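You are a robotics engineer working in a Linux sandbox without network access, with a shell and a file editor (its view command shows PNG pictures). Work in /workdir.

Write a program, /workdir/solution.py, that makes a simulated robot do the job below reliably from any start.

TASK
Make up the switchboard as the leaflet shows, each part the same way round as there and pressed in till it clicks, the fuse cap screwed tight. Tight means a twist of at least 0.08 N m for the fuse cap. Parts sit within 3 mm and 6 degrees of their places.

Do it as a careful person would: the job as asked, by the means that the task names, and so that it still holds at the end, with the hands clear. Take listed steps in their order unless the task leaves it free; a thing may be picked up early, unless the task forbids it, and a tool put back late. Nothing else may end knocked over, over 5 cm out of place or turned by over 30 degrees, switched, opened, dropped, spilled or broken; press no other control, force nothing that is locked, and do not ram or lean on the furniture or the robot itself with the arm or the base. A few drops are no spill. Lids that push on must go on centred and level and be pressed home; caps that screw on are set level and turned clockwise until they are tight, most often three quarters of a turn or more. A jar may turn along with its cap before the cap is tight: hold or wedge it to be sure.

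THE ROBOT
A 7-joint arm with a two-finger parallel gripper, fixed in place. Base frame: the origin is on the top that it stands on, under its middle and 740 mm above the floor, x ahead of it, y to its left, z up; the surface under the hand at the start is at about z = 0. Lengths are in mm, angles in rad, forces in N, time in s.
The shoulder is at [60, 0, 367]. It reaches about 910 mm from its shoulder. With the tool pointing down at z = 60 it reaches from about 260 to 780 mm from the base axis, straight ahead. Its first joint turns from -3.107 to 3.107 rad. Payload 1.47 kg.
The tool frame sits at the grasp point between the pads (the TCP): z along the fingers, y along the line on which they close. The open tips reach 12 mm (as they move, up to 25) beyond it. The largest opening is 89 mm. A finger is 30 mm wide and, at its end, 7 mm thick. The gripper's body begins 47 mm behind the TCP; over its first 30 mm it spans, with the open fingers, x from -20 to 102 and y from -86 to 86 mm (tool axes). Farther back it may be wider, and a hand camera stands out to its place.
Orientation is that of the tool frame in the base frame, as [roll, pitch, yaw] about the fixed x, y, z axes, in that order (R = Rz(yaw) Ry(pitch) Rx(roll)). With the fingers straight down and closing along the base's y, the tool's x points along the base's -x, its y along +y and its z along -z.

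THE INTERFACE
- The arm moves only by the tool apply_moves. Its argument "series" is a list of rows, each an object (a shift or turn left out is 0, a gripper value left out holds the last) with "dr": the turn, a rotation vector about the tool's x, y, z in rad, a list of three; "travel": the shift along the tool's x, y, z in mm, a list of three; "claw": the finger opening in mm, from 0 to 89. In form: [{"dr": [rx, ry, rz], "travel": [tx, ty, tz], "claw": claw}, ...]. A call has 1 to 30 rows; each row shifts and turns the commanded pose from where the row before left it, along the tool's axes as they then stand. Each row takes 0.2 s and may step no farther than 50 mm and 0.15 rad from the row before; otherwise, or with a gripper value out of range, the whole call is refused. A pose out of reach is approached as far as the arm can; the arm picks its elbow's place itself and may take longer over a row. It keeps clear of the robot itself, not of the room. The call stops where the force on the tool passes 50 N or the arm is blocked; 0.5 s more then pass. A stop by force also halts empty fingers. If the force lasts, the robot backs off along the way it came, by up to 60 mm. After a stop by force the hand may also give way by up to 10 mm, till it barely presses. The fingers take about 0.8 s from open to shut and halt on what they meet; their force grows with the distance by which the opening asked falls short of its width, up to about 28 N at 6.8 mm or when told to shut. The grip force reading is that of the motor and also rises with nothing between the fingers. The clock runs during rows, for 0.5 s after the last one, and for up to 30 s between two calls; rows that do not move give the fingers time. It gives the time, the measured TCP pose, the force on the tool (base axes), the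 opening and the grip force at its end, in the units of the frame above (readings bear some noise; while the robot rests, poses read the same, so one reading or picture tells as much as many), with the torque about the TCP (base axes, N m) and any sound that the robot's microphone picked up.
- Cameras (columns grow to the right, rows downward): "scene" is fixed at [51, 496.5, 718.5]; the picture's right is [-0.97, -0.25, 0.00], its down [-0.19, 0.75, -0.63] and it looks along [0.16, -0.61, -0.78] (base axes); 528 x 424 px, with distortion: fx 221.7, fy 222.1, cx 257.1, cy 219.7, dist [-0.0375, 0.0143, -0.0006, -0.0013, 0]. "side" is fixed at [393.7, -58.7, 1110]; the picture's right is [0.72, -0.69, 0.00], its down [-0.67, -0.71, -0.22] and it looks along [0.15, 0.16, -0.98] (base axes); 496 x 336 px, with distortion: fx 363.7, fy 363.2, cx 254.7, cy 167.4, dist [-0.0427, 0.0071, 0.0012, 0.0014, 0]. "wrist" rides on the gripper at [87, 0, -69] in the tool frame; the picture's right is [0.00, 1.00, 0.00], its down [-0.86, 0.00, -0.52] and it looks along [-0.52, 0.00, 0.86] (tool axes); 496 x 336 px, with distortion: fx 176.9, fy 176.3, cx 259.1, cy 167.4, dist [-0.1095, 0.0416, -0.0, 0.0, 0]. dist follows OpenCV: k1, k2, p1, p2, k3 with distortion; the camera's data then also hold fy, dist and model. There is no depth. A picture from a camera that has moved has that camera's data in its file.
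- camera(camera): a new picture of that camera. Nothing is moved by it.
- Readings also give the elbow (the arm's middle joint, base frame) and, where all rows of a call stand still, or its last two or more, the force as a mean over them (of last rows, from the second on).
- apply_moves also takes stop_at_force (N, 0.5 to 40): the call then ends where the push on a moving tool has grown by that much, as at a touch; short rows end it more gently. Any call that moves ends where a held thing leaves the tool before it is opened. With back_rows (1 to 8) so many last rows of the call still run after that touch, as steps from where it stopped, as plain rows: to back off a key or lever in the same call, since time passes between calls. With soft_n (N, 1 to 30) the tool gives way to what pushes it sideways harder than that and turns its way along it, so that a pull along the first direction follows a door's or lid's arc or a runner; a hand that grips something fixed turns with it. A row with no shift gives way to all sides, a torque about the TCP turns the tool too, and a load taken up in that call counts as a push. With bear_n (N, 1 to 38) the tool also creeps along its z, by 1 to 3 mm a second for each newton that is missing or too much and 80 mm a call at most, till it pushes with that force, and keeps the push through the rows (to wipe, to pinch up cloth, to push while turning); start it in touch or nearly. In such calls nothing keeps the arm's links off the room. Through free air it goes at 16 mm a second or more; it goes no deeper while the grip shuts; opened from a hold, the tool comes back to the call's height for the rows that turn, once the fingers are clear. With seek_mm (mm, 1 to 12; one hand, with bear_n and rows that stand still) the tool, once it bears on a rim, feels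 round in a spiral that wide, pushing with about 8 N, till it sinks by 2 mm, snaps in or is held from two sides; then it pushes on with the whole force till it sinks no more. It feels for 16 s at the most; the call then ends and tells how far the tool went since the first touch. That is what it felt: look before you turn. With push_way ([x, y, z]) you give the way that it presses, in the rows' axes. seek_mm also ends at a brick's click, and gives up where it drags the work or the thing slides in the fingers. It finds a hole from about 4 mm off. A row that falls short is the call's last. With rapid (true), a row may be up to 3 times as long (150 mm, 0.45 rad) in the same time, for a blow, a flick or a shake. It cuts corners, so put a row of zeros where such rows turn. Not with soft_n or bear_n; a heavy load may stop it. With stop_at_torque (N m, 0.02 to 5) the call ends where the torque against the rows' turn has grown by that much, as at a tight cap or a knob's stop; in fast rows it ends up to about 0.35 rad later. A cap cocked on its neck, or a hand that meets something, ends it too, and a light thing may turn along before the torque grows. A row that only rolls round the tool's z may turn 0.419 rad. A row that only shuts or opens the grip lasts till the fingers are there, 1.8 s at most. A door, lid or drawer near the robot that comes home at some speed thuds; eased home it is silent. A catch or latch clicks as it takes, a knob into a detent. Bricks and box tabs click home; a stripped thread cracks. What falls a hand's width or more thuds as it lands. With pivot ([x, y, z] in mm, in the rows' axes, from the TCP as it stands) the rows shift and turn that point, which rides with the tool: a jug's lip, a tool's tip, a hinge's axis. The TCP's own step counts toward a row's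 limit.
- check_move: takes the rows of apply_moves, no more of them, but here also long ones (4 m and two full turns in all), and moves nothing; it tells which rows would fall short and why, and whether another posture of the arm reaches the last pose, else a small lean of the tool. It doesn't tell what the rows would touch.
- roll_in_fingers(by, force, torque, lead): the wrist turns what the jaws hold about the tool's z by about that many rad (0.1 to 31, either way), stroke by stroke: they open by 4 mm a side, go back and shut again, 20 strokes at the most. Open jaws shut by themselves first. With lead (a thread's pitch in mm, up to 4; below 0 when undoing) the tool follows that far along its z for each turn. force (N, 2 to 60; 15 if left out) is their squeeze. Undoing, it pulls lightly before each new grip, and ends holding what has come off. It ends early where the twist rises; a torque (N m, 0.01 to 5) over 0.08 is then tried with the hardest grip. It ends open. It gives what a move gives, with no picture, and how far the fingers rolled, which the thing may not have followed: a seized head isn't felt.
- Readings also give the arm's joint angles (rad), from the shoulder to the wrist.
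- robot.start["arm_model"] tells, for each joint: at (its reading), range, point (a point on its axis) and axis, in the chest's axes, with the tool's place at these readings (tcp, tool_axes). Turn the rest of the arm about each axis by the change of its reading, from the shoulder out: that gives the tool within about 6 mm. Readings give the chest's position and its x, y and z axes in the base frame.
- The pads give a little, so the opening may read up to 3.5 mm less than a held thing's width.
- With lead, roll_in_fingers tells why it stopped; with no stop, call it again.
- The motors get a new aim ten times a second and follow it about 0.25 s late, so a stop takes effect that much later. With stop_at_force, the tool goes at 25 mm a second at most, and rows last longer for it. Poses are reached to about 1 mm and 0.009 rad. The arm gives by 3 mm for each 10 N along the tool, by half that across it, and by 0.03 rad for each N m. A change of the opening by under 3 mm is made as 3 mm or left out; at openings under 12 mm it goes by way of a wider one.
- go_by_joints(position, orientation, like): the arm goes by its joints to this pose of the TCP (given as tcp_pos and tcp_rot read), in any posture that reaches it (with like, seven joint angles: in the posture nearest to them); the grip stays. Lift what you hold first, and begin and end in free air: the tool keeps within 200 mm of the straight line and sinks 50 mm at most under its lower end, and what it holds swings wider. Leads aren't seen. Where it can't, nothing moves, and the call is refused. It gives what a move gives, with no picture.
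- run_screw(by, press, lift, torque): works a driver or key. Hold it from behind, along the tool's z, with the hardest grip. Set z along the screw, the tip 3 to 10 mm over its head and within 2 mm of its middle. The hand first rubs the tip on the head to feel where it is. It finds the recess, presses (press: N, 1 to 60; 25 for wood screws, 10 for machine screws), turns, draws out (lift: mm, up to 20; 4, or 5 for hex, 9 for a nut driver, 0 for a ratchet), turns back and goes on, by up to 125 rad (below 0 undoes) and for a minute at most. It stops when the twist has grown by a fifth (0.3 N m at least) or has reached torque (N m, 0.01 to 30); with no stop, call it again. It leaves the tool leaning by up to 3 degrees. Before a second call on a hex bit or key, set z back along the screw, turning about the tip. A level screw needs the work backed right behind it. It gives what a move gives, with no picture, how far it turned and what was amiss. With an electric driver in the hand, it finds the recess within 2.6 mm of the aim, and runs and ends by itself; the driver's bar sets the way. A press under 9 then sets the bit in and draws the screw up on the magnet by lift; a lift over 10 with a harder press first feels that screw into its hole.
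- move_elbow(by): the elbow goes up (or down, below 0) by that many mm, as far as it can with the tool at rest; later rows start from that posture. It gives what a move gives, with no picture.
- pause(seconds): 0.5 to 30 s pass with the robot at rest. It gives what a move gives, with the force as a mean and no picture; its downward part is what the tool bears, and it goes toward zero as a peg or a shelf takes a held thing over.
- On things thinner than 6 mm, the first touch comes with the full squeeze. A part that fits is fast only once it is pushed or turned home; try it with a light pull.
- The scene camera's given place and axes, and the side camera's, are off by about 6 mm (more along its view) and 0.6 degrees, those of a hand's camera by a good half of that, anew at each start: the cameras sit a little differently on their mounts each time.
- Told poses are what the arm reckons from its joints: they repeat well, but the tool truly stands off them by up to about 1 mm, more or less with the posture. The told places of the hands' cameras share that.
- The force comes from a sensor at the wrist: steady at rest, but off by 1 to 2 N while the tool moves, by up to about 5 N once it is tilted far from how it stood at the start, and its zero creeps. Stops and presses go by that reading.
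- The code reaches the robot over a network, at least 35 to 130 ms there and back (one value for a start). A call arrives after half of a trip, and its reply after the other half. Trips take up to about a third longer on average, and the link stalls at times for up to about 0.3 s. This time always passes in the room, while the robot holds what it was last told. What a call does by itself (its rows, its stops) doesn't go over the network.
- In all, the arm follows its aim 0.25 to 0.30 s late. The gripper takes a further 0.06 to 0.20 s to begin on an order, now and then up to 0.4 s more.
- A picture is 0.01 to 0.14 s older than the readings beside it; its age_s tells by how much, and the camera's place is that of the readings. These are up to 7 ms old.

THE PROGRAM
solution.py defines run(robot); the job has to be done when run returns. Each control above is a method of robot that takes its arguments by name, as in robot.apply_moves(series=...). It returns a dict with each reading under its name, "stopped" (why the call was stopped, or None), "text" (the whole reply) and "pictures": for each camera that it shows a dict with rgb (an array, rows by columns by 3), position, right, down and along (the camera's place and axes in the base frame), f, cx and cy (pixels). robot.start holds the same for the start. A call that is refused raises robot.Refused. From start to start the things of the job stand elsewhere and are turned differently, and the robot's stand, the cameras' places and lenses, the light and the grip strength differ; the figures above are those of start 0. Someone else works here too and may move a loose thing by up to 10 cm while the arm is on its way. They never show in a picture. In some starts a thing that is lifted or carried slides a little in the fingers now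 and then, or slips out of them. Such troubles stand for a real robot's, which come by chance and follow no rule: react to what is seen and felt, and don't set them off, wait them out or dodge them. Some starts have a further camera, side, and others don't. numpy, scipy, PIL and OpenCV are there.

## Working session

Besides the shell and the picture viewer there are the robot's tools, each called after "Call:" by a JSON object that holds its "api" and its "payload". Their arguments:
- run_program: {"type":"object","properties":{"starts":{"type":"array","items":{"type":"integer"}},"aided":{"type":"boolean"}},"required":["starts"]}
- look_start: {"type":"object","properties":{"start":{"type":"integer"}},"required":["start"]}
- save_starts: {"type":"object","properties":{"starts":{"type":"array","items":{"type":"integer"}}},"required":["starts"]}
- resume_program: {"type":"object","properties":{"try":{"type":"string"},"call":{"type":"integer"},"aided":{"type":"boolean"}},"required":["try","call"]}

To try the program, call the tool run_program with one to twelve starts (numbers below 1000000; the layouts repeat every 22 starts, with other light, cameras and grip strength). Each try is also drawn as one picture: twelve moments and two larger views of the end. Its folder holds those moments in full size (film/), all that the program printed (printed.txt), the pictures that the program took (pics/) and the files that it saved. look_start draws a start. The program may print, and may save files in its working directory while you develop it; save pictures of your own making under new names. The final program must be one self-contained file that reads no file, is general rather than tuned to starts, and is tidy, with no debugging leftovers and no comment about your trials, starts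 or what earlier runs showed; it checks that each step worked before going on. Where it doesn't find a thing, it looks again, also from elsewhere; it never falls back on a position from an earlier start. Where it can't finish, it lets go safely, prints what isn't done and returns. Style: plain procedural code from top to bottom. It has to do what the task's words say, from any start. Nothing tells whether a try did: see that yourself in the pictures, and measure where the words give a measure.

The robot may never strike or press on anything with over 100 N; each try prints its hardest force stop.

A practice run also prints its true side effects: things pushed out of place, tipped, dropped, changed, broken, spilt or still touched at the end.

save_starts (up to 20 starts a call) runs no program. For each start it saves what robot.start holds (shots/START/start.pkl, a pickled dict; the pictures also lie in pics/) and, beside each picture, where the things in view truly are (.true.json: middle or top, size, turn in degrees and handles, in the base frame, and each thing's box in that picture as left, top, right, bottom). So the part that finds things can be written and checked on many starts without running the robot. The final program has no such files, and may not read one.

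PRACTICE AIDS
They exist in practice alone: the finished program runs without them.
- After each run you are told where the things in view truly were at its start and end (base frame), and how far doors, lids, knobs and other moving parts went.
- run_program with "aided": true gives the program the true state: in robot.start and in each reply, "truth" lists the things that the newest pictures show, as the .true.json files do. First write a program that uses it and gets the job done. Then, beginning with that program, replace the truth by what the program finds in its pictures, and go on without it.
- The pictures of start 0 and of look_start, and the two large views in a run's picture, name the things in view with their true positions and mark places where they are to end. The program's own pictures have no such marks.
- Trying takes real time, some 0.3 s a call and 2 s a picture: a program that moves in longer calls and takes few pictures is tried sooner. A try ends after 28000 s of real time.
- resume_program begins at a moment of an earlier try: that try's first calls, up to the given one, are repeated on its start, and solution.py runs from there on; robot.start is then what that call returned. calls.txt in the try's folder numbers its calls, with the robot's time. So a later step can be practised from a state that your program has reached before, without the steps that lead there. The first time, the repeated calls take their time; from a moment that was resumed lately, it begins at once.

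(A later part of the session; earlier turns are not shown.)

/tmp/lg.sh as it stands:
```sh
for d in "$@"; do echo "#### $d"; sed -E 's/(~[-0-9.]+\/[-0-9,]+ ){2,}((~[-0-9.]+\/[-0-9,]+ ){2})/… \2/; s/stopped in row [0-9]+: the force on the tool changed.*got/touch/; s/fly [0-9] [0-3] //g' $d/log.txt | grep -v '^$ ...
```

```bash
cd /workdir; cat dev/p9_job.py
```

```text
# ---------------------------------------------------------------- handling

def release(extra):
    NOW['held'] = None
    set_opening(NOW['width'] + extra)


def check_hold():
    """Tells whether the part is still in the fingers; if not, it has to be looked for."""
    thing = NOW['held']
    if thing and not holding():
        log('LOST', thing['name'], NOW['opening'], carry(inverse(WORLD['kit']), held_pose()[0]).round())  # dev
        NOW['missed'] = thing['pose'] = placed(*held_pose()[0][:2], 20, yaw_of(held_pose()))
        if thing['name'] not in FRAMES:
            forget(thing)
        release(20)
        slide(shifted(NOW['tool'], UP * 30))
    return NOW['held'] is not None


def grasp(thing, plan):
    """From above a part, takes hold of it and lifts it. Tells whether that worked."""
    tool, back = plan['tool'], shifted(plan['tool'], plan['way'] * STANDOFF)
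    arrived = apart(NOW['tool'], back)[0] < 2 or slide(back)
    arrived = arrived and (slide(tool, 5, stop_at_force=6) or apart(NOW['tool'], tool)[0] < 2)
    if arrived and thing['name'] == 'fuse' and abs(thing['pose'][1][2, 2]) < .6:
        touch_down(5)
    if arrived:
        set_opening(0)
    log('grasp', arrived, (NOW['tool'][0] - tool[0]).round(1), NOW['opening'], 'of %.1f' % plan['width'])  # dev
    if not arrived or abs(NOW['opening'] - plan['width']) > 3:
        thing.setdefault('tried', []).append(tool)
        set_opening(plan['opening'])
        slide(back)
        return False
    thing['tried'] = []
    NOW.update(held=thing, width=NOW['opening'], grip=chain(plan['grip'], chain(inverse(tool), NOW['tool'])))
    slide(back, 25)
    return check_hold()


def set_down(rest):
    """Sets the held part on a free spot, in this rest."""
    thing = NOW['held']
    plan = set_down_plan(thing, NOW['grip'], NOW['width'], rest, free_spots(thing), obstacles(thing), .3)
    if plan is None:
        raise RuntimeError('no room was found to set the %s down' % thing['name'])
    arrived = fly(plan['hover'])
    if check_hold():
        if not arrived:
            raise RuntimeError('no way was found to set the %s down' % thing['name'])
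        measure_grip(snapshot())
        part = held_pose(plan['tool'])
        height = carry(part, corners_in(thing['name']))[:, 2].min() - carry(plan['part'], corners_in(thing['name']))[:, 2].min()
        slide(shifted(plan['tool'], UP * (6 - min(height, 0))))
        touch_down(14 - min(height, 0))
        log('set down', (NOW['tool'][0] - plan['tool'][0]).round(1), NOW['stopped'])  # dev
        part = held_pose()
        thing['pose'] = placed(*part[0][:2], plan['ground'], yaw_of(part)) if tilt_of(part) < .65 else part
        thing['play'] = WEDGED if thing['name'] == 'fuse' else None
        release(14)
        slide(shifted(NOW['tool'], plan['way'] * STANDOFF))
        inspect(thing, [snapshot()])


def take(name, place):
    """One try at getting a part into a grip in which it can be fitted. Returns that grip's plan, or None."""
    if not named(name):
        hunt(name)
    plans = [(fitting_plan(thing, place), thing) for thing in named(name)]
    plan, thing = min(plans, key=lambda pair: (not on_board(middle_of(pair[1])), pair[0]['cost'] if pair[0] else 20 + tilt_of(pair[1]['pose'])))
    views = []
    if name not in FRAMES and (not plan or plan['cost'] > 4):
        views = look_at(middle_of(thing), 200, (-1.3, 1.3)) or look_at(middle_of(thing), 230, (-.7, .7))
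        if views and not inspect(thing, views):
            return None
        plan = fitting_plan(thing, place)
        if not plan or plan['cost'] > 4 and name != 'fuse':
            plan = staging_plan(thing) or plan
    if not plan:
        log('NO PLAN', name)  # dev
        if thing.get('play') == WEDGED:
            forget(thing)
        review(look_at(middle_of(thing), 230, (-.7, .7)))
        return None
    log('take', name, 'stage %d' % np.degrees(tilt_of(plan['rest'])) if 'rest' in plan else 'fit', 'cost %.1f lean %d open %d' % (plan['cost'], np.degrees(np.arccos(-plan['tool'][1][2, 2].clip(-1, 1))), plan['opening']))  # dev
    before = thing['pose']
    if not fly(plan['hover']):
        thing.setdefault('tried', []).append(plan['tool'])
        return None
    set_opening(plan['opening'])
    if not inspect(thing, [snapshot(), *views]):
        return None
    change = chain(thing['pose'], inverse(before))
    tool = chain(change, plan['tool'])
    distance, angle = apart(tool, plan['tool'])
    fresh = distance < 8 and angle < .2 and way_in(thing, tool, plan['width'], chain(tool, inverse(plan['grip'])), obstacles(thing), .5)
    if not fresh or not grasp(thing, {**plan, 'tool': tool, 'way': fresh['way']}):
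        return None
    if 'rest' in plan:
        set_down(plan['rest'])
        return None
    return plan


# ---------------------------------------------------------------- fitting

STEPS = [('neutral bar', -50, 0, 16), ('earth bar', 50, 0, 16), ('grid', 0, 0, 52),
         ('lamp', -82.25, 34, 43), ('fuse holder', -58.75, 34, 43),
         *[('light switch', x, 34, 43) for x in (-35.25, -11.75, 11.75)], ('bell push', 35.25, 34, 43), ('fan regulator', 70.5, 34, 43),
         ('socket', -70.5, -34, 43), ('socket', 0, -34, 43), ('charger', 70.5, -34, 43),
         ('power switch', -35.25, -34, 43), ('power switch', 35.25, -34, 43),
         ('face plate', 0, 0, 65.5), ('fuse', -58.75, 34, 56), ('knob', 70.5, 34, 75), ('fuse cap', -58.75, 34, 76)]
# How far above its seat a part first meets what takes it; 22 for the modules.
ENTRIES = {'neutral bar': 1.5, 'earth bar': 1.5, 'grid': 5, 'face plate': 12, 'fuse': 23, 'knob': 8, 'fuse cap': 12}
NUDGES = [(0, 0), (0, .9), (0, -.9), (.9, 0), (-.9, 0)]


def entry_of(name):
    return ENTRIES.get(name, 22)


def lift_of(seat):
    return held_pose()[0][2] - seat[0][2]


def thumb(name, seat, limit):
    """Feels for a part in its place and presses it with the fingertips, beside any stem or raised end. Tells whether it is home."""
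    opening, aside = 20 if name == 'fan regulator' else 0, (4, -6, 0) if size_of(name)[0] == 23 else (0, 0, 0)
    top = max(high for _, outline, _, high in SHAPES[name][:1 if opening else None] if outline[:, 1].min() < 1)
    spot = carry(seat, (0, 0, top + fingertip(opening))) + WORLD['board'][1] @ aside
    postures = [joints_for((spot + UP * 45, WORLD['board'][1] @ down(yaw))) for yaw in (0, np.pi)]
    joints = min((joints for joints in postures if joints is not None), key=lambda joints: abs(joints[6] - NOW['joints'][6]))
    hover = forward(joints)[0]
    if (apart(NOW['tool'], hover)[0] > 80 or apart(NOW['tool'], hover)[1] > .5) and not fly(joints):
        return False
    set_opening(opening)
    reach((spot + UP * (NOW['lift'] + 4), hover[1]))
    met = touch_down(NOW['lift'] + 9)
    NOW['lift'] = NOW['tool'][0][2] - spot[2]
    log('thumb %.1f' % NOW['lift'], end=' ')  # dev
    if met and NOW['lift'] < entry_of(name) + 2:
        if name == 'face plate' and NOW['lift'] > 4:
            act([{}] * 2, bear_n=6, seek_mm=6)
            log('drag', (NOW['tool'][0] - spot).round(1), NOW['stopped'], end=' ')  # dev
        press(spot[2] - 3, limit)
        NOW['lift'] = NOW['depth'] - spot[2]
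    slide(hover)
    log('thumb lift %.1f' % NOW['lift'])  # dev
    return -2.8 < NOW['lift'] < (3 if NOW['clicks'] or name == 'fuse' else .6)


def press_home(name, seat):
    """Presses a part that lies in its place, harder if need be. Tells whether it is home."""
    return any(NOW['lift'] > -2.8 and thumb(name, seat, limit) for limit in ((6,) if name == 'fuse' else (26, 36)))


def screw_cap():
    """Turns the cap, which rests on its holder, till it is tight; one that binds early is undone first. Tells whether it got tight."""
    act([{}] * 4, bear_n=4)
    rolled = 0
    for _ in range(5):
        reply = note(NOW['robot'].roll_in_fingers(by=12, force=20, torque=.14, lead=1))
        rolled += reply['fingers rolled']
        log('rolled', rolled, NOW['tool'][0])  # dev
        if 'torque asked for' in (reply['stopped'] or ''):
            if rolled > 4:
                return True
            note(NOW['robot'].roll_in_fingers(by=-rolled - 2, force=20, lead=-1))
            rolled = 0
    return False


def lead_in(name, seat):
    """Brings the held part into its place, as far as the fingers may go. Tells whether it is in."""
    entry, floor = entry_of(name), lowest_lift(seat, NOW['grip'], NOW['width'], obstacles(NOW['held']))
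    for nudge in NUDGES:
        goal = chain(shifted(seat, seat[1] @ (*nudge, 0)), NOW['grip'])
        reach(shifted(goal, UP * (entry + 2.5)))
        NOW['clicks'] = 0
        log('floor %.1f' % floor, end=' ')  # dev
        met = holding() and touch_down(min(entry + 2.5 - floor, 16 if name == 'fuse cap' else 8))
        log('probe %.1f' % lift_of(seat), met, end=' ')  # dev
        if not holding():
            return False
        if met and lift_of(seat) > max(entry - 2.5, floor + 1.5) and not name.endswith('bar'):
            act([{}] * 2, bear_n=4, seek_mm=3, push_way=list(-UP @ NOW['tool'][1]))
            log('seek %.1f' % lift_of(seat), (seat[1].T @ (held_pose()[0] - seat[0]))[:2].round(1), end=' ')  # dev
            if lift_of(seat) > max(entry - 2.5, floor + 1.5):
                slide(shifted(NOW['tool'], UP * 5))
                continue
        NOW['lift'] = lift_of(seat)
        if name not in (*FRAMES, 'knob', 'fuse cap') and not NOW['clicks']:
            press(goal[0][2] + floor, 5 if name == 'fuse' or floor > 1.5 else 24)
            NOW['lift'] = NOW['depth'] - goal[0][2]
        if NOW['clicks'] or NOW['lift'] < 2.5 or not name.endswith('bar'):
            return True
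        slide(shifted(NOW['tool'], UP * 5))
    return name in FRAMES


def put_in(place):
    """Fits the held part at its place on the board. Tells whether it is home."""
    thing = NOW['held']
    name, hover = thing['name'], UP * max(entry_of(thing['name']) + 25, 80 - place[0][2])
    entered = fly(joints_for(chain(shifted(chain(WORLD['board'], place), hover), NOW['grip'])))
    if not check_hold():
        return False
    if entered:
        view = snapshot()
        entered = measure_grip(view) or name in (*FRAMES, 'fuse')
        if name not in FRAMES:
            measure_board([view])
    seat = chain(WORLD['board'], place)
    if not (entered and lead_in(name, seat)):
        if check_hold():
            slide(shifted(NOW['tool'], hover))
            set_down(placed())
        return False
    home = name == 'fuse cap' and screw_cap()
    release(7)
    slide(shifted(NOW['tool'], UP * 35))
    if name != 'fuse cap':
        home = (NOW['clicks'] or name == 'fuse') and NOW['lift'] < 2.5 or press_home(name, seat)
    thing.update(pose=shifted(seat, UP * max(NOW['lift'], 0)), play=IN_HOLE)
    if home:
        forget(thing)
    return home


def lies_in(name, pose, seat):
    """Whether a part lies in the mouth of its place, or deeper."""
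    mouth = shifted(seat, UP * np.clip((pose[0] - seat[0])[2], 0, entry_of(name) + 2))
    offsets = [apart(chain(pose, placed(yaw=spin)), mouth) for spin in same_turns(name)]
    return any(distance < (5 if name == 'face plate' else 2) and angle < (.2 if name in ROUND else .1) for distance, angle in offsets)


def fell_in(name, place):
    """Looks round for a part that has gone missing. Tells whether it fell into its place and was pressed home there."""
    last, seat = NOW.pop('missed'), chain(WORLD['board'], place)
    log('missed', name)  # dev
    if name in FRAMES:
        find_frame(*named(name))
    else:
        for distance, spins_to_try in ((300, (-1.3, 0, 1.3)), (240, (-1.9, -.6, .7))):
            views = look_at((*last[0][:2], 25), distance, spins_to_try)
            left = review(views)
            rummage(name, views, last, True)
            look_closer(left[:3])
            if name not in missing():
                break
    inside = [thing for thing in named(name) if lies_in(name, thing['pose'], seat)]
    hidden = name in missing() and np.hypot(*(last[0] - seat[0])[:2]) < 40
    NOW['lift'] = entry_of(name) + 5
    home = (inside or hidden) and name != 'fuse cap' and not name.endswith('bar') and press_home(name, seat)
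    if home and inside:
        forget(inside[0])
    return home


def fit(name, place):
    """Gets a part of this name home at its place, trying anew after a mishap."""
    if name in FRAMES:
        measure_board(look_at(WORLD['board'][0] + UP * 60, 220, (-1.5, 1.5)))
        log_truth(name, chain(WORLD['board'], place))  # dev
    NOW['clicks'] = 0
    for _ in range(20):
        plan = take(name, place)
        if plan and put_in(chain(place, placed(yaw=plan['spin']))) or 'missed' in NOW and fell_in(name, place):
            WORLD['open'].remove(name)
            WORLD['fitted'].append((name, place))
            log_fitted(name, place)  # dev
            return
    raise RuntimeError('the %s did not go home' % name)


def withdraw():
    """Sets down what the hand still holds and takes the hand clear."""
    try:
        if holding():
            set_down(placed())
    except Exception:
        slide(shifted(NOW['tool'], -UP * 200), 8, stop_at_force=4)
        release(14)
    slide(shifted(NOW['tool'], -NOW['tool'][1][:, 2] * 80))


def run(robot):
    NOW['robot'] = robot
    note(robot.start)
    read_arm(robot.start)  # final
    if 'arm_model' in robot.start: read_arm(robot.start)  # dev
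    WORLD['open'] = [name for name, *_ in STEPS]
    try:
        survey()  # final
        for name, *spot in STEPS:  # final
        if not resume(robot):  # dev
            survey()  # dev
        for name, *spot in STEPS[len(WORLD['fitted']):]:  # dev
            log_step(name)  # dev
            fit(name, placed(*spot))
    except Exception as trouble:
        import traceback; isinstance(trouble, RuntimeError) or log(traceback.format_exc())  # dev
        print('Stopped: %s. Not fitted: %s.' % (trouble, ', '.join(WORLD['open'])))
    withdraw()
    log_end()  # dev
```

```bash
cd /workdir; cat dev/p2_camera.py; cat dev/p7_move.py; cat dev/c15.py; cat dev/lib.py
```

```text
# ---------------------------------------------------------------- pictures

SIZE = (544, 368)
CAMERA = {'error': np.zeros(6)}


def learn_camera(picture, rgb):
    """Notes the lens, how far dim pictures must be brightened, and the colour cast on the hand's grey body."""
    lens = np.array([[picture['f'], 0, picture['cx']], [0, picture['fy'], picture['cy']], [0, 0, 1]])
    ideal = np.array([[picture['f'], 0, SIZE[0] / 2], [0, picture['f'], SIZE[1] / 2], [0, 0, 1]])
    shadows, middle = np.percentile(rgb.mean(2), (5, 50)).tolist()
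    boost = max(1., 75 / (middle - shadows))
    black = max(0., 24 - shadows * boost)
    cast = (np.median(rgb[305:330, 200:320].reshape(-1, 3), 0) * boost + black) / (138, 133, 123)
    CAMERA.update(f=picture['f'], boost=boost, black=black, cast=cast / cast.mean(),
                  map=cv2.initUndistortRectifyMap(lens, np.array(picture['dist'], float), None, ideal, SIZE, cv2.CV_32FC1))


def view_from(picture, tool, opening):
    """A wrist picture without its lens distortion, and a mask of what the hand leaves free."""
    rgb = np.asarray(picture['rgb'], np.float32)
    if 'map' not in CAMERA:
        learn_camera(picture, rgb)
    u, v = CAMERA['map']
    rgb = rgb * CAMERA['boost'] + CAMERA['black']
    axes = Rotation.from_matrix(np.array([picture['right'], picture['down'], picture['along']]).T).as_matrix()
    view = {'rgb': cv2.remap(rgb, u, v, cv2.INTER_CUBIC, borderMode=cv2.BORDER_REPLICATE),
            'told': (np.array(picture['position'], float), axes), 'hand': fingers(tool, opening),
            'inside': (u > 1) & (v > 1) & (u < rgb.shape[1] - 2) & (v < 280)}
    view['free'] = view['inside'] & ~ndimage.binary_dilation(trace(eye_of(view), view['hand'])[1], iterations=6)
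    return view


def eye_of(view, error=None):
    """The camera's pose, corrected for how it sits on its mount."""
    error = CAMERA['error'] if error is None else error
    return chain(view['told'], (error[:3], turn(error[3:] / 100)))


def project(eye, points):
    local = (points - eye[0]) @ eye[1]
    return local[..., :2] * (CAMERA['f'] / np.maximum(local[..., 2:], 5)) + np.array(SIZE) / 2


def pixels(image, spots):
    """The nearest pixels; the picture's border stands for all that lies outside."""
    return image[np.clip(spots[..., 1] + .5, 0, SIZE[1] - 1).astype(int), np.clip(spots[..., 0] + .5, 0, SIZE[0] - 1).astype(int)]


def trace(eye, things, window=(0, 0, *SIZE), fine=1):
    """Draws (name, pose) pairs into a window of the picture.

    Gives each pixel's inverse depth and face number (0 for none), and each face's stuff and thing.
    """
    x, y = (((np.arange(window[k] * fine, window[k + 2] * fine, dtype=np.float32) + .5) / fine - .5 - SIZE[k] / 2) / CAMERA['f']
            for k in (0, 1))
    near, faces, stuffs, owners = np.zeros((len(y), len(x)), np.float32), np.zeros((len(y), len(x)), np.int32), [STUFF['wood']], [-1]
    for owner, (name, pose) in enumerate(things):
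        own = chain(inverse(pose), eye)
        for piece in SHAPES[name]:
            normals, offsets = planes_of(piece)
            gaps = offsets - normals @ own[0]
            corners = (corners_of(piece) - own[0]) @ own[1]
            spots = corners[:, :2] / np.maximum(corners[:, 2:], .01)
            cols, rows = (slice(*np.searchsorted(axis, (spots[:, k].min(), spots[:, k].max()))) for k, axis in enumerate((x, y)))
            front = gaps < 0
            if not front.any() or not near[rows, cols].size or corners[:, 2].max() < 0:
                continue
            a, b, c = (normals @ own[1] / (gaps[:, None] + 1e-9)).T.astype(np.float32)[..., None, None]
            meets = a * x[cols] + (b * y[rows, None] + c)
            first = meets[front].min(0)
            hit = (first > meets[~front].max(0)) & (first > near[rows, cols])
            near[rows, cols][hit] = first[hit]
            faces[rows, cols][hit] = len(stuffs) + meets[front][:, hit].argmin(0)
            stuffs += list(STUFF[piece[0]] + slant_of(normals[front] @ pose[1][2]))
            owners += [owner] * front.sum()
    return near, faces, np.array(stuffs), np.array(owners)


def find_edges(view, eye, edges, reach, sign):
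    """Looks across each model edge for the strongest step; sign 1 wants the solid brighter, 0 takes any step."""
    spots = project(eye, edges[:, :3])
    along = project(eye, edges[:, :3] + edges[:, 6:9]) - spots
    along /= np.linalg.norm(along, axis=1)[:, None] + 1e-9
    across = np.c_[along[:, 1], -along[:, 0]]
    across *= np.sign((across * (project(eye, edges[:, :3] + edges[:, 3:6]) - spots)).sum(1))[:, None]
    steps = np.arange(-reach - 1.25, reach + 1.26, .25)
    line = spots[:, None] + across[:, None] * steps[:, None]
    profile = sum(cv2.remap(view['rgb'], (line + k * along[:, None]).astype(np.float32), None, cv2.INTER_CUBIC) for k in (-1, 0, 1)) / 3
    change = profile[:, :-6] - profile[:, 6:]
    strength = sign * change.sum(2) / 1.7 if sign else np.linalg.norm(change, axis=2)
    steps, rows = steps[3:-3], np.arange(len(edges))
    peaks = (strength[:, 1:-1] >= strength[:, :-2]) & (strength[:, 1:-1] >= strength[:, 2:])
    best = (peaks * strength[:, 1:-1] * np.exp(-.7 * (steps[1:-1] / reach) ** 2)).argmax(1) + 1
    before, peak, after = (strength[rows, best + k] for k in (-1, 0, 1))
    offset = steps[best] + .125 * np.clip((after - before) / (2 * peak - before - after + 1e-9), -2, 2)
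    return spots + across * offset[:, None], across, (peak > 7) & peaks[rows, best - 1] & pixels(view['free'], spots)


def fit_edges(views, things, reaches, play, calibrate=False):
    """Moves things, given as (edges, pose, sign), till their edges lie on those in the views.

    play tells how far each thing may shift and turn (in 0.01 rad) along and about its own axes.
    Returns the poses and the share of edge points that were found in their places.
    """
    edges = [np.c_[rows, np.cross(UP, rows[:, 3:6])] for rows, _, _ in things]
    spring = 1 / np.r_[np.tile(play, len(things)), [5, 5, 5, 1, 1, 1] if calibrate else []]
    state = np.zeros(len(spring))

    def unpack(state):
        poses = [chain(pose, (s[:3], turn(s[3:] / 100))) for (_, pose, _), s in zip(things, state.reshape(-1, 6))]
        return poses, [eye_of(view, CAMERA['error'] + (state[-6:] if calibrate else 0)) for view in views]

    def misses(state, found):
        poses, eyes = unpack(state)
        return np.concatenate([((project(eyes[v], carry(poses[t], points)) - spots) * across).sum(1)
                               for v, t, points, spots, across in found])

    for reach in reaches:
        poses, eyes = unpack(state)
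        found, sought = [], 0
        for (v, view), (t, pose) in itertools.product(enumerate(views), enumerate(poses)):
            rows = np.c_[carry(pose, edges[t][:, :3]), edges[t][:, 3:6] @ pose[1].T, edges[t][:, 6:] @ pose[1].T]
            sight = eyes[v][0] - rows[:, :3]
            clear = (sight @ pose[1][:, 2] > .55 * np.linalg.norm(sight, axis=1)) & pixels(view['free'], project(eyes[v], rows[:, :3]))
            clear &= ((sight * rows[:, 3:6]).sum(1) < 0) | (things[t][2] <= 0)
            if clear.any():
                spots, across, good = find_edges(view, eyes[v], rows[clear], reach, things[t][2])
                found.append((v, t, edges[t][clear][good, :3], spots[good], across[good]))
                sought += clear.sum()
        if sum(len(points) for _, _, points, _, _ in found) < 8:
            return poses, 0.
        for _ in range(3):
            miss = misses(state, found)
            slopes = np.array([(misses(state + .01 * unit, found) - miss) / .01 for unit in np.eye(len(state))])
            weighted = slopes / (1 + (4 * miss / reach) ** 2)
            state -= np.linalg.solve(weighted @ slopes.T + np.diag(spring ** 2), weighted @ miss + spring ** 2 * state)
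    share = (abs(misses(state, found)) < .7).sum() / sought
    poses, _ = unpack(state)
    if calibrate:
        CAMERA['error'] = CAMERA['error'] + state[-6:]
    return poses, share


# ---------------------------------------------------------------- moving

NOW = {'held': None, 'clicks': 0}
STIFFNESS = 3.3


def note(reply):
    NOW.update(tool=(np.array(reply['tcp_pos']), Rotation.from_euler('xyz', reply['tcp_rot']).as_matrix()),
               joints=np.array(reply['joint angles']), force=np.array(reply['force']), opening=reply['opening'],
               stopped=reply['stopped'])
    for sound in re.findall(r'snap|click|\bpop\b', reply['text']):
        NOW['clicks'] = 0 if sound == 'pop' else NOW['clicks'] + 1
    log_reply(reply)  # dev
    return reply


def act(rows, **options):
    return note(NOW['robot'].apply_moves(series=rows, **options))


def set_opening(opening):
    act([{'claw': float(np.clip(opening, 0, 89))}, {}])


def slide(goal, step=40, **options):
    """Moves the tool straight to a pose. Tells whether it got there unhindered."""
    position, axes = NOW['tool']
    twist, shift = turn_of(axes.T @ goal[1]), goal[0] - position
    count = min(int(max(np.linalg.norm(shift) / step, np.linalg.norm(twist) / .12)) + 1, 29)
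    act([{'dr': list(twist / count), 'travel': list(shift / count @ axes @ turn(twist * k / count))} for k in range(count)] + [{}], **options)
    return not NOW['stopped'] and apart(NOW['tool'], goal)[0] < 3


def reach(goal):
    """Moves the tool to a pose and takes out what it misses it by, unless something stops it."""
    for _ in range(3):
        distance, angle = apart(NOW['tool'], goal)
        if (distance > .3 or angle > .004) and not slide(goal) and NOW['stopped']:
            return


def touch_down(depth):
    """Lowers the tool slowly by so much. Tells whether it met something."""
    slide(shifted(NOW['tool'], -UP * depth), 1.2, stop_at_force=3)
    return bool(NOW['stopped'])


def press(lowest, limit):
    """Pushes down step by step, giving way sideways, till a click, the force limit or the lowest height."""
    zero, clicks, load = NOW['force'], NOW['clicks'], np.zeros(3)
    for _ in range(30):
        left = NOW['tool'][0][2] - lowest
        if NOW['clicks'] > clicks or load[2] > limit or left < .4:
            break
        act([{'travel': list(np.r_[.1 * load[:2], -min(left + .3, 1.8 if load[2] > 4 else 3.5)] @ NOW['tool'][1])}, {}])
        load = NOW['force'] - zero
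        log('~%.1f/%.0f,%.0f,%.0f' % (NOW['tool'][0][2] - lowest, *load), end=' ')  # dev
    NOW['depth'] = NOW['tool'][0][2]
    if load[2] > 3:
        act([{'travel': list(UP * load[2] / STIFFNESS @ NOW['tool'][1])}])
    log('click' if NOW['clicks'] > clicks else 'no click')  # dev


def holding():
    return NOW['held'] is not None and abs(NOW['opening'] - NOW['width']) < 3.5


def held_pose(tool=None):
    return chain(tool or NOW['tool'], inverse(NOW['grip']))


def spare_room(route):
    """Whether the hand and its load stay clear of all things along a route of joint angles, and by how much more than need be."""
    path = np.vstack([np.linspace(a, b, 3 + int(abs(b - a).max() * 7)) for a, b in zip(route, route[1:])])
    tools, others = [forward(joints)[0] for joints in path], obstacles(NOW['held'])
    room = []
    for joints, tool in zip(path, tools):
        load = [solids([(NOW['held']['name'], held_pose(tool))])] if NOW['held'] else []
        room.append(gap(np.vstack([hand(tool, NOW['opening']), forearm(joints), *load]), others, 45))
    need = [room[end] - 2 + .15 * np.linalg.norm([tool[0] - tools[end][0] for tool in tools], axis=1) for end in (0, -1)]
    return min(room) > min(room[0], room[-1], 10) - 3, (room - np.minimum(np.minimum(*need), 42)).min()


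def swing(joints, halvings=3):
    """Goes to these joint angles in one joint move; where that is refused, in shorter ones or straight."""
    position, axes = forward(joints)[0]
    try:
        note(NOW['robot'].go_by_joints(position=list(position), orientation=list(Rotation.from_matrix(axes).as_euler('xyz')),
                                       like=list(joints)))
    except NOW['robot'].Refused:
        log('refused', NOW['joints'].round(2), joints.round(2), sys.exc_info()[1])  # dev
        if not halvings:
            slide((position, axes), 20, stop_at_force=10)
        elif swing((NOW['joints'] + joints) / 2, halvings - 1):
            swing(joints, halvings - 1)
    return not NOW['stopped'] and apart(NOW['tool'], (position, axes))[0] < 10


def fly(goal):
    """Goes to these joint angles, over all that is in the way. Tells whether it got there."""
    start, raised, best = NOW['joints'], -np.eye(7)[1], ((False, -np.inf), None)
    for stops in ([], *[[(start + goal) / 2 + raised * by] for by in (.2, .4)],
                  *[[start + raised * by, goal + raised * by] for by in (.2, .4, .7)]):
        if best[0] < (True, 0):
            best = max(best, (spare_room([start, *stops, goal]), stops), key=lambda option: option[0])
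    (clear, _), stops = best
    log('fly %d %.0f%s' % (len(stops), best[0][1], '' if clear else ' UNSAFE'), end=' ')  # dev
    for joints in [*stops, goal]:
        arrived = clear and swing(joints)
        if NOW['stopped'] or NOW['held'] and not holding():
            return False
    return arrived


def snapshot():
    act([{}])
    picture = NOW['robot'].camera(camera='wrist')['pictures']['wrist']  # final
    reply = NOW['robot'].camera(camera='wrist'); picture = reply['pictures']['wrist']; log_picture(picture, reply)  # dev
    return view_from(picture, NOW['tool'], NOW['opening'])


def tour(targets):
    """Views of (point, distance, spin) targets, as far as they can be had."""
    views = []
    for target, distance, spin in targets:
        joints = view_pose(np.array(target, float), distance, spin)
        if joints is not None and (fly if 'kit' in WORLD else swing)(joints):
            views.append(snapshot())
    return views


def look_at(target, distance, spins_to_try):
    """Views of one point from several sides."""
    return tour([(target, distance, spin) for spin in spins_to_try])
from lib import *
from PIL import Image
ims=[]
for run,k in (('036_start144',21),('036_start130',29),('036_start124',24),('034_start88',61)):
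    P=pics(run); v=restore(P,k); name=NOW['held']['name']; im=cv2.resize((255*(u8(v)/255)**.7).astype(np.uint8),None,fx=1.45,fy=1.45,interpolation=cv2.INTER_CUBIC)
    E=edges_of(name)
    for u in project(eye_of(v),carry(held_pose(),E[:,:3])): cv2.circle(im,tuple(np.int32(((u+.5)*1.45-.5)*16)),24,(0,255,255),-1,cv2.LINE_AA,4)
    ims.append(im)
Image.fromarray(np.vstack([np.hstack(ims[k:k+2]) for k in (0,2)])).save('/tmp/a.png')
import glob,pickle,sys,time,os
sys.path[:0]=['/workdir/v','/workdir']
sys.path.append('/workdir/dev'); from build import source; open('/tmp/src.py','w').write(source(False)); exec(compile(source(False),'/tmp/src.py','exec')); DEV['file']=sys.stdout
from m import sheet
def load(i):
    f=sorted(glob.glob(f'/workdir/runs/01[56]_start{i}/pics.pkl'))[0]; D=pickle.load(open(f,'rb'))
    CAMERA.clear(); CAMERA.update(error=np.zeros(6))
    D['views']=[view_from(p['pic'],(np.array(p['tcp_pos']),Rotation.from_euler('xyz',p['tcp_rot']).as_matrix()),p['opening']) for p in D['pics']]
    T={}
    for L in [D['start']['truth']]+[p['truth'] for p in D['pics']]:
        for t in L:
            if not any(k[0]==t['name'] and np.linalg.norm(np.array(k[1])-t['centre'])<8 for k in T): T[t['name'],tuple(t['centre'])]=t
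    D['truth']=list(T.values()); return D
STARTS=[0,1,3,5,6,8,9,10,11,12,13,18,20,21]
def draw(view,name,pose,im,s=1,col=(0,255,255),o=(0,0)):
    eye=eye_of(view)
    for pc in SHAPES[name]:
        u=((project(eye,carry(pose,corners_of(pc)))-o+.5)*s-.5); n=len(u)//2
        for q in (u[:n],u[n:]): cv2.polylines(im,[np.round(q*16).astype(np.int32)],True,col,1,cv2.LINE_AA,4)
def u8(v): return v['rgb'].clip(0,255).astype(np.uint8)
NAMES={'indicator lamp':'lamp','socket module':'socket','charger module':'charger','grey grid':'grid','gold face plate':'face plate','cartridge fuse':'fuse'}
def true_things(D):
    out=[]
    for t in D['truth']:
        out.append((NAMES.get(t['name'],t['name']),placed(*t['centre'][:2],t['foot_top_z'][0],np.radians(t['yaw'])),t))
    return out

def pics(run):
    out=[]
    with open(f'/workdir/runs/{run}/pics.pkl','rb') as f:
        try:
            while True: out.append(pickle.load(f))
        except EOFError: pass
    CAMERA.clear(); learn_camera(out[0]['pic'],np.float32(cv2.imdecode(out[0]['pic']['rgb'],1))); CAMERA.update(out[-1]['CAMERA']); learn_colours(CAMERA.get('gain',np.ones(3)))
    return out
def restore(P,k):
    import copy
    s=copy.deepcopy(P[k]); WORLD.clear(); WORLD.update(s['WORLD']); ARM.update(s['ARM']); NOW.update(s['NOW']); CAMERA['error']=s['CAMERA']['error']; DEV['truth']=s['truth']
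    if 'kit' in WORLD: b=WORLD['board']; set_kit(WORLD['kit']); WORLD['board']=b
    return view_from(dict(s['pic'],rgb=cv2.imdecode(s['pic']['rgb'],1)),NOW['tool'],NOW['opening'])
def crop(v,name,pose,r=45,s=4,over=True,g=1):
    c=project(eye_of(v),carry(pose,centre_of(name))); o=np.int32(np.clip(c-r,0,np.array(SIZE)-2*r))
    im=(255*(u8(v)[o[1]:o[1]+2*r,o[0]:o[0]+2*r]/255)**g).astype(np.uint8); im=cv2.resize(im,None,fx=s,fy=s,interpolation=cv2.INTER_CUBIC)
    if over: draw(v,name,pose,im,s,o=o)
    return im
def near(name): return min(named(name),key=lambda t:np.linalg.norm(t['pose'][0]-NOW['tool'][0]))
```

```bash
cd /workdir; W=260 bash /tmp/lg.sh runs/036_start144 | head -30; W=260 bash /tmp/lg.sh runs/036_start130 | head -30; cat dev/hooks.py
```

```text
#### runs/036_start144
#0 kit match 85.31894
#1 #2 #3 box share 1.0 [ 3.59898651e+02 -2.63490016e+02 -1.24447890e-05] 3.138836696264001
#4 #5 #6 #7 #8 #9 #10 #11 grid scatter 0 share 0.88
face plate scatter 0 share 0.84
closer [  70. -163.    7.]
#12 #13 camera [-1.01  1.61 -2.19 -0.31 -0.11 -0.32] [1.09 1.08 1.04] 19
grid -254,127 t0 | face plate 254,127 t0 | fuse 0,150 t0 | socket -35,-144 t0 | socket 299,-67 t0 | fan regulator -246,-73 t0 | fuse holder 165,5 t0 | power switch -217,5 t0 | light switch -164,5 t0 | bell push 377,-13 t0 | lamp -270,4 t0 | light switch -323,4
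== 0 neutral bar t=71.4 real 212
take neutral bar fit cost -0.0 lean 0 open 29
#14 inspect neutral bar {'neutral bar': 1.25}
    moved 1.1 0.2° t0
grasp True [ 0.5  0.5 -0.2] 11.8 of 12.0
#15 grip 0.59 0.60  [-0.3  1.  -0.9] [-0.  2.  0.] board 1.00 [-0.   0.4] 0.01 floor -1.5 probe 1.3 True … ~2.4/-4,4,18 ~1.5/-5,4,20 click
== 1 earth bar t=105.3 real 263
take earth bar fit cost -0.2 lean 0 open 22
#16 inspect earth bar {'earth bar': 1.32}
    moved 0.4 0.4° t0
grasp True [-0.2 -0.1 -0.6] 11.8 of 12.0
#17 grip 0.59 0.61  [-0.5  0.  -0.7] [-0.  2.  0.] board 1.00 [0.1 0.6] -0.00 floor -1.5 probe 1.2 True … ~2.2/-4,4,21 ~1.6/-4,4,23 click
== 2 grid t=133.4 real 307
#18 #19 board 1.00 [0.1 0.2] -0.07     
take grid fit cost -0.6 lean 0 open 60
#20 grid scatter 0 share 0.87
grasp True [ 0.2 -0.3  0. ] 50.0 of 50.0
#21 grip 0.65 0.65 SLID [ -0.7 -10.    3.4] [ 0. -4. -0.] floor -1.5 probe 0.3 False thumb -0.2 … ~2.7/-6,4,24 ~2.6/-5,4,27 no click
thumb lift -0.4
== 3 lamp t=184.2 real 369
take lamp fit cost -0.1 lean 0 open 62
#22 inspect lamp {'lamp': 1.76, 'bell push': 1.42, 'power switch': 1.33}
#### runs/036_start130
#0 kit match 77.17738
#1 #2 #3 box share 1.0 [ 4.25877573e+02 -5.27710239e+01 -7.77796720e-06] -0.7806272243173874
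#4 #5 #6 #7 #8 #9 #10 #11 grid scatter 0 share 0.78
face plate scatter 0 share 0.87
camera [-0.43  4.03 -0.2   0.21  0.26  0.57] [1.01 0.97 0.96] 19
grid -254,127 t0 | face plate 255,126 t0 | fuse 0,149 t0 | socket -169,-72 t0 | charger 64,-163 t0 | socket 303,-139 t20 | fan regulator -246,-72 t0 | fuse holder 165,5 t0 | power switch -217,5 t0 | light switch -155,-14 t0 | bell push 363,-16 t0 | light switc
== 0 neutral bar t=39.8 real 146
#12 #13 inspect neutral bar {'neutral bar': 1.42, 'earth bar': 1.27}
    moved 0.4 0.3° t0
take neutral bar stage 0 cost 0.6 lean 0 open 77
#14 inspect neutral bar {'neutral bar': 1.43, 'earth bar': 1.27}
    moved 0.7 0.1° t0
grasp True [ 0.1 -0.2  0.3] 60.1 of 60.0
#15 grip 0.50 0.55  [-1.   0.3 -0.1] [-0. -2.  0.] set down [ 0.6 -0.2  0.8] touch
#16 inspect neutral bar {'neutral bar': 1.65}
    moved 0.5 0.3° t0
take neutral bar fit cost -0.2 lean 0 open 29
#17 inspect neutral bar {'neutral bar': 1.32, 'earth bar': 1.21}
    moved 1.6 0.1° t0
grasp True [-0.2  0.7 -0.2] 11.9 of 12.0
#18 grip 0.74 0.75  [-1.  -0.3 -0.3] [-0. -0. -0.] board 1.00 [0.  0.1] -0.08 floor -1.5 probe 1.4 True … ~2.4/-4,0,21 ~1.4/-5,0,25 click
== 1 earth bar t=126.8 real 252
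#19 #20 inspect earth bar {'earth bar': 1.51}
    moved 0.5 0.1° t0
take earth bar stage 0 cost 0.6 lean 9 open 40
#21 inspect earth bar {'earth bar': 1.49}
    moved 0.4 0.0° t0
grasp True [ 0.1 -0.7 -0.4] 11.9 of 12.0
#22 grip 0.15 0.18  [-1.6  0.5  0.6] [ 0. -2. -0.] set down [ 0.6 -0.3  0.3] touch

import sys, pickle, time, os, copy
DEV = {'pics': [], 'truth': [], 'time': 0, 't0': time.time(), 'file': None, 'calls': 0}
TRUE_NAMES = {'indicator lamp': 'lamp', 'socket module': 'socket', 'charger module': 'charger', 'grey grid': 'grid', 'gold face plate': 'face plate', 'cartridge fuse': 'fuse'}
def log(*a, end='\n'):
    if DEV['file'] is None: DEV['file'] = open('log.txt', 'w')
    print(*a, end=end, file=DEV['file'], flush=True)
def log_reply(reply):
    DEV['time'] = reply['time']
    if reply['stopped'] and 'force on the tool changed' not in reply['stopped'] and 'it sank' not in reply['stopped']: log('[stop: %s]' % reply['stopped'][:110], end=' ')
    for l in reply['text'].split('\n'):
        if l.startswith('heard') and 'snap' not in l or 'out of reach' in l: log('[%s]' % l[:90], end=' ')
def state():
    return copy.deepcopy(dict(WORLD=WORLD, ARM=ARM, CAMERA={k: CAMERA[k] for k in ('error', 'gain', 'boost', 'black') if k in CAMERA}, NOW={k: v for k, v in NOW.items() if k != 'robot'}))
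def log_picture(picture, reply):
    DEV['truth'] = reply.get('truth') or []
    DEV['pics'].append(dict(pic=dict(picture, rgb=cv2.imencode('.png', np.asarray(picture['rgb'], np.uint8))[1]), truth=DEV['truth'], **state()))
    with open('pics.pkl', 'ab') as f: pickle.dump(DEV['pics'][-1], f)
    log('#%d' % (len(DEV['pics']) - 1), end=' ')
def log_world():
    log('camera', CAMERA['error'].round(2), CAMERA['gain'].round(2), len(WORLD['things']))
    log(' | '.join('%s %d,%d t%d' % (t['name'], *carry(inverse(WORLD['kit']), middle_of(t))[:2], np.degrees(tilt_of(t['pose']))) for t in WORLD['things']))
def log_truth(name, pose, before=None):
    c = carry(pose, centre_of(name)); out = ''
    if before is not None: out = 'moved %.1f %.1f° t%d' % (apart(pose, before)[0], np.degrees(apart(pose, before)[1]), np.degrees(tilt_of(pose)))
    if DEV['truth']:
        t = min(DEV['truth'], key=lambda t: np.linalg.norm(t['centre'] - c))
        if np.linalg.norm(t['centre'] - c) < 25:
            out += ' true %s e%s yaw %.0f tilt %d foot %.0f' % (t['name'], (WORLD['kit'][1].T @ (c - t['centre']))[:2].round(1), (np.degrees(yaw_of(pose)) - t['yaw'] + 180) % 360 - 180, t['tilt'], t['foot_top_z'][0])
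    log('   ', out)
def log_fitted(name, place):
    if 'truth' in NOW['robot'].start and DEV.get('check'):
        snapshot(); log_truth(name, chain(WORLD['board'], place))
def log_step(name):
    k = len(WORLD['fitted']); pickle.dump(state(), open('step%d.pkl' % k, 'wb'))
    log('\n== %d %s t=%.1f real %d' % (k, name, DEV['time'], time.time() - DEV['t0']))
def log_end():
    log('\nEND t=%.0f real %d' % (DEV['time'], time.time() - DEV['t0'])); print('fitted', len(WORLD['fitted']))
def resume(robot):
    if robot.start['time'] < 1: return False
    s = pickle.load(open(open('/workdir/dev/resume.txt').read().strip(), 'rb'))
    snapshot(); WORLD.update(s['WORLD']); ARM.update(s['ARM']); CAMERA.update(boost=1, black=0); CAMERA.update(s['CAMERA']); learn_colours(CAMERA['gain']); board = WORLD['board']; set_kit(WORLD['kit']); WORLD['board'] = board
    if 'missed' in s:
        NOW['missed'] = s['missed']; name, *spot = STEPS[len(WORLD['fitted'])]; NOW['clicks'] = 0
        if fell_in(name, placed(*spot)): WORLD['open'].remove(name); WORLD['fitted'].append((name, placed(*spot)))
    if 'stop' in s: del STEPS[s['stop']:]
    return True
DEV['check'] = True
```

```bash
cd /workdir; for r in runs/03[3456]_*; do echo "$r: $(tr '\n' ' ' < $r/log.txt | sed 's/== /\n== /g' | grep -E '^== (2 grid|15 face)' | grep -oE '(#[0-9]+ grip .{0,260})' | sed -E 's/~[^ ]+ //g' | cut -c1-210 | tr '\n' '\t' | sed 's/\t/\n      /')"; done
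```

```text
runs/033_start75: 
runs/033_start77: 
runs/033_start78: #36 grip 0.56 0.56  [-0.5  0.8 -1. ] [ 0.  0. -0.] floor -1.5 probe 1.5 True fly 0 2 thumb 1.1 click thumb lift -0.2 #37      true grey grid e[-1.  -0.4] yaw 0 tilt 0 foot 52  
      #82 grip 0.92 0.92  [ 0.6  0.2 -1.7] [ 0. -0.  0.] floor 7.5 probe 8.3 True thumb 0.9 click thumb lift -0.3 #83      true grey grid e[-0.8 -0.5] yaw 0 tilt 0 foot 52  	
runs/033_start79: #37 grip 0.58 0.58  [-0.8  0.2 -0.4] [-0.  0. -0.] floor -1.5 probe 4.4 True seek 0.7 [0.6 0.7] fly 0 2 thumb 1.5 click thumb lift 0.3 #38      true grey grid e[0.5 0.7] yaw 0 tilt 0 foot 52  
      #97 grip 0.73 0.73  [ 0.   1.  -0.4] [0. 0. 0.] floor 8.0 probe 10.2 True seek 10.8 [-2.8  1.4] floor 8.0 probe 9.2 True thumb 1.3 click thumb lift -0.1 #98      true grey grid e[0.6 0.3] yaw 	
runs/033_start80: 
runs/033_start81: 
runs/033_start82: #124 grip 0.52 0.52  [-0.8  0.3 -0.9] [-0.  1.  0.] floor -1.5 probe 1.1 True fly 1 2 thumb 0.7 click thumb lift -0.6 #125      true grey grid e[-0.3 -1.1] yaw -0 tilt 0 foot 52  
      #179 grip 0.78 0.78  [-0.9  0.4 -0.1] [0. 0. 0.] floor 8.0 probe 8.3 True thumb 0.3 click thumb lift -0.9 #180      true grey grid e[ 0.2 -0.9] yaw -0 tilt 0 foot 52  	
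runs/033_start83: 
runs/033_start84: 
runs/033_start85: 
runs/033_start86: #39 grip 0.59 0.59  [-0.1  0.2 -0.6] [-0.  0.  0.] floor -1.5 probe 1.5 True fly 0 2 thumb 0.7 click thumb lift -0.5 #40      true grey grid e[-1.1 -1.3] yaw 0 tilt 0 foot 52  
      #117 grip 0.84 0.84  [-0.9  0.6  0.3] [ 0.  0. -0.] floor 6.5 probe 6.3 False thumb 0.5 click thumb lift -0.9 #118      true grey grid e[-0.5 -1.1] yaw 0 tilt 0 foot 52  	
runs/033_start87: 
runs/034_start88: #23 grip 0.57 0.57  [-0.1 -0.4 -0.3] [-0.  1.  0.] floor -1.5 probe 1.3 True fly 0 2 thumb 1.2 click thumb lift 0.1  
      #61 grip 0.52 0.52 SLID [-2.2 -0.1  3.1] [-0. -2. -0.] floor 7.0 probe 8.5 True thumb 6.0 drag [-3.4  2.5  0.9] stopped in row 2: it sank and bears again, or is held from two sides; the commanded pose is now th	
runs/034_start89: #19 grip 0.61 0.61  [-0.7 -0.1  0.2] [-0.  0.  0.] floor -1.5 probe 1.2 True fly 1 2 thumb 1.3 click thumb lift -0.1  
      #62 grip 0.87 0.87  [-0.2 -0.1  0.3] [ 0.  0. -0.] floor 8.0 probe 8.6 True thumb 1.1 click thumb lift -0.2  	
runs/035_start122: #19 grip 0.62 0.62  [-0.4  0.2  0. ] [0. 0. 0.] floor -1.5 probe 4.2 True seek 1.4 [1.  1.2] fly 0 2 thumb 0.9 click thumb lift -0.5  
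      #57 grip 0.98 0.98  [-0.4  0.3 -0.2] [ 0. -0.  0.] floor 7.5 probe 8.0 True thumb 0.8 click thumb lift -0.7  	
runs/035_start128: #24 grip 0.77 0.77  [ 0.1 -0.3 -0.3] [-0.  0.  0.] floor -1.5 probe 1.5 True fly 0 2 thumb 1.7 click thumb lift -0.1  
      #77 grip 0.92 0.92  [-0.4 -0.2 -0.2] [0. 0. 0.] floor 7.0 probe 8.6 True thumb 1.5 click thumb lift -0.0  	
runs/035_start90: #26 grip 0.47 0.47  [-0.3  0.  -0.1] [0. 0. 0.] floor -1.5 probe 1.9 True fly 1 2 thumb 1.2 click thumb lift -0.0  
      #64 grip 0.74 0.74  [-0.   0.4 -0.4] [-0.  0. -0.] floor 7.5 probe 8.4 True thumb 1.3 click thumb lift -0.4  	
runs/035_start91: #19 grip 0.75 0.75  [-0.6 -0.  -0.5] [-0.  0.  0.] floor -1.5 probe 0.8 True fly 1 2 thumb 1.2 click thumb lift -0.3  
      #75 grip 0.74 0.74  [-0.   0.5  0. ] [0. 0. 0.] floor 7.5 probe 8.9 True thumb 1.0 click thumb lift -0.4  	
runs/035_start92: #21 grip 0.80 0.80 SLID [-0.8 -0.3  2.1] [ 0. -3.  0.] floor -1.5 probe 2.3 True fly 0 2 thumb 0.9 click thumb lift -0.4  
      #63 grip 0.85 0.85  [-0.3  0.5 -0.2] [ 0.  0. -0.] floor 8.0 probe 8.5 True thumb 0.8 click thumb lift -0.6  	
runs/035_start93: #19 grip 0.57 0.57 SLID [-0.3  0.6 -0.4] [0. 1. 0.] floor -1.5 probe 5.1 True seek 4.4 [ 0.8 -3.2] floor -1.5 probe 4.2 True seek 0.7 [ 1.4 -0.9] fly 0 2 thumb 1.1 click thumb lift -0.3  
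      #65 grip 0.79 0.79  [-0.2 -0.1 -0.2] [-0.  0.  0.] floor 7.0 probe 7.5 False thumb 0.7 click thumb lift -0.6  	
runs/035_start94: #19 grip 0.56 0.56  [-0.2  0.7 -0.7] [-0.  0.  0.] floor -1.5 probe 3.0 True seek 1.2 [ 0.3 -1.8] fly 0 2 thumb 1.3 click thumb lift -0.1  
      #61 grip 0.74 0.74  [-0.5 -0.3 -0.7] [-0.  0.  0.] floor 10.0 probe 10.1 False thumb 1.3 click thumb lift -0.3  	
runs/035_start95: #19 grip 0.70 0.70  [-0.3  1.  -0.5] [-0.  1.  0.] floor -1.5 probe 2.8 True seek 1.1 [-1.5 -1.2] fly 0 2 thumb 1.3 click thumb lift -0.2  
      #59 grip 0.74 0.74  [-0.8  0.5 -0.1] [0. 0. 0.] floor 7.5 probe 8.7 True thumb 1.0 click thumb lift -0.5  	
runs/035_start96: #28 grip 0.70 0.70  [-0.2 -0.3 -0.7] [0. 0. 0.] floor -1.5 probe 1.1 True fly 0 2 thumb 0.9 click thumb lift -0.3  
      #76 grip 0.75 0.75  [-0.3  0.7 -0. ] [0. 0. 0.] floor 7.5 probe 7.9 True thumb 0.8 click thumb lift -0.6  	
runs/035_start97: #28 grip 0.77 0.77  [-0.6  0.2 -1.2] [-0.  0. -0.] floor -1.5 probe 1.0 True fly 0 2 thumb 1.4 click thumb lift -0.0  
      #86 grip 0.76 0.76  [ 0.4  0.4 -0.2] [0. 0. 0.] floor 7.0 probe 7.9 True thumb 1.0 click thumb lift -0.2  	
runs/035_start98: #19 grip 0.57 0.57 SLID [-0.9  1.3 -0.5] [-0.  1.  0.] floor -1.5 probe 5.5 True seek 2.1 [ 0.2 -1.7] fly 0 2 thumb 1.2 click thumb lift -0.0  
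      #78 grip 0.75 0.75  [-0.5  0.4 -0.4] [0. 0. 0.] floor 7.5 probe 8.8 True thumb 1.1 click thumb lift -0.2  	
runs/035_start99: #19 grip 0.50 0.50  [-0.4  0.7 -0.6] [0. 0. 0.] floor -1.5 probe 1.1 True fly 0 2 thumb 1.3 click thumb lift -0.1  
      #82 grip 0.70 0.70  [-0.   0.1 -0.2] [-0.  0. -0.] floor 7.5 probe 9.4 True thumb 1.0 click thumb lift -0.3  	
runs/036_start123: #20 grip 0.69 0.69  [-0.2  0.6 -0.8] [0. 0. 0.] floor -1.5 probe 1.4 False fly 0 2 thumb 1.2 click thumb lift -0.1  
      #67 grip 0.75 0.75  [-0.4  0.1 -0.5] [0. 0. 0.] floor 7.5 probe 9.7 True seek 8.8 [-1.6 -0.1] thumb 1.0 click thumb lift -0.2  	
runs/036_start124: #24 grip 0.56 0.56 SLID [-1.   1.1  1.7] [-0. -2.  0.] floor -1.5 probe 4.6 True seek 1.6 [ 0.7 -0.4] fly 0 2 thumb 1.4 click thumb lift 0.1  
      #62 grip 0.76 0.76  [-0.3 -0.1  0. ] [0. 0. 0.] floor 7.5 probe 8.2 True thumb 1.2 click thumb lift -0.3  	
runs/036_start125: #19 grip 0.77 0.77  [-0.2 -0.2 -1.1] [ 0.  0. -0.] floor -1.5 probe 1.3 True fly 1 2 thumb 1.4 click thumb lift 0.1  
      #62 grip 0.79 0.79  [-0.3  0.9 -0.6] [0. 0. 0.] floor 7.0 probe 8.2 True thumb 1.2 click thumb lift -0.4  	
runs/036_start126: #29 grip 0.67 0.67  [-0.1 -0.2 -0.5] [-0.  0.  0.] floor -1.5 probe 1.3 True fly 1 2 thumb 0.7 click thumb lift -0.4  
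      #67 grip 0.75 0.75  [-1.1  1.  -0. ] [ 0.  0. -0.] floor 7.0 probe 7.1 True thumb 0.7 click thumb lift -1.0  	
runs/036_start127: #19 grip 0.51 0.51  [-0.4 -0.  -0.4] [0. 0. 0.] floor -1.5 probe 1.3 True fly 0 1 thumb 0.7 click thumb lift -0.5  
      #62 grip 0.74 0.74  [-0.8  0.8 -0.1] [ 0.  0. -0.] floor 7.5 probe 8.1 False thumb 0.7 click thumb lift -0.8  	
runs/036_start129: #19 grip 0.51 0.51  [-0.1  0.1 -0.6] [0. 0. 0.] floor -1.5 probe 1.1 True fly 0 2 thumb 0.8 click thumb lift -0.7  
      #67 grip 0.76 0.76  [-0.7  0.2  0.1] [0. 0. 0.] floor 7.5 probe 7.4 True thumb 0.6 click thumb lift -0.6  	
runs/036_start130: #29 grip 0.52 0.52 SLID [-0.4  0.8 -0.7] [-0.  1.  0.] floor -1.5 probe 4.1 True seek 3.6 [-0.7 -2.1] floor -1.5 probe 6.0 True seek 1.7 [0.8 6.2] fly 0 2 thumb 0.1 no click thumb lift -0.2 
      
runs/036_start131: #19 grip 0.64 0.64  [-0.1  0.2  0.4] [ 0.  0. -0.] floor -1.5 probe 1.2 True fly 0 2 thumb 1.0 click thumb lift -0.3  
      #61 grip 0.90 0.90  [ 0.1 -0.8 -0.7] [0. 0. 0.] floor 9.5 probe 10.2 False thumb 0.7 click thumb lift -0.6  	
runs/036_start132: #19 grip 0.56 0.56  [-0.3  0.8  0. ] [-0.  0.  0.] floor -1.5 probe 1.3 True fly 0 2 thumb 1.2 click thumb lift -0.0  
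      #57 grip 0.91 0.91  [-0.9  0.8  0. ] [0. 0. 0.] floor 7.0 probe 8.3 True thumb 1.1 click thumb lift -0.4  	
runs/036_start133: #19 grip 0.77 0.77  [-0.7  0.5 -0.4] [-0.  0.  0.] floor -1.5 probe 1.5 True fly 0 2 thumb 1.4 click thumb lift 0.1  
      #66 grip 0.72 0.72  [-0.3 -0.1 -0.3] [0. 0. 0.] floor 9.0 probe 9.4 False thumb 1.0 click thumb lift -0.4  	
runs/036_start135: #28 grip 0.56 0.56  [-1.  -0.3  0.2] [-0.  0.  0.] floor -1.5 probe 1.7 True fly 1 2 thumb 1.3 click thumb lift -0.2  
      #86 grip 0.74 0.74  [-0.2 -0.3 -0.4] [0. 0. 0.] floor 10.0 probe 10.1 False thumb 1.0 click thumb lift -0.2  	
runs/036_start144: #21 grip 0.65 0.65 SLID [ -0.7 -10.    3.4] [ 0. -4. -0.] floor -1.5 probe 0.3 False fly 1 2 thumb -0.2 no click thumb lift -0.4  
      
```

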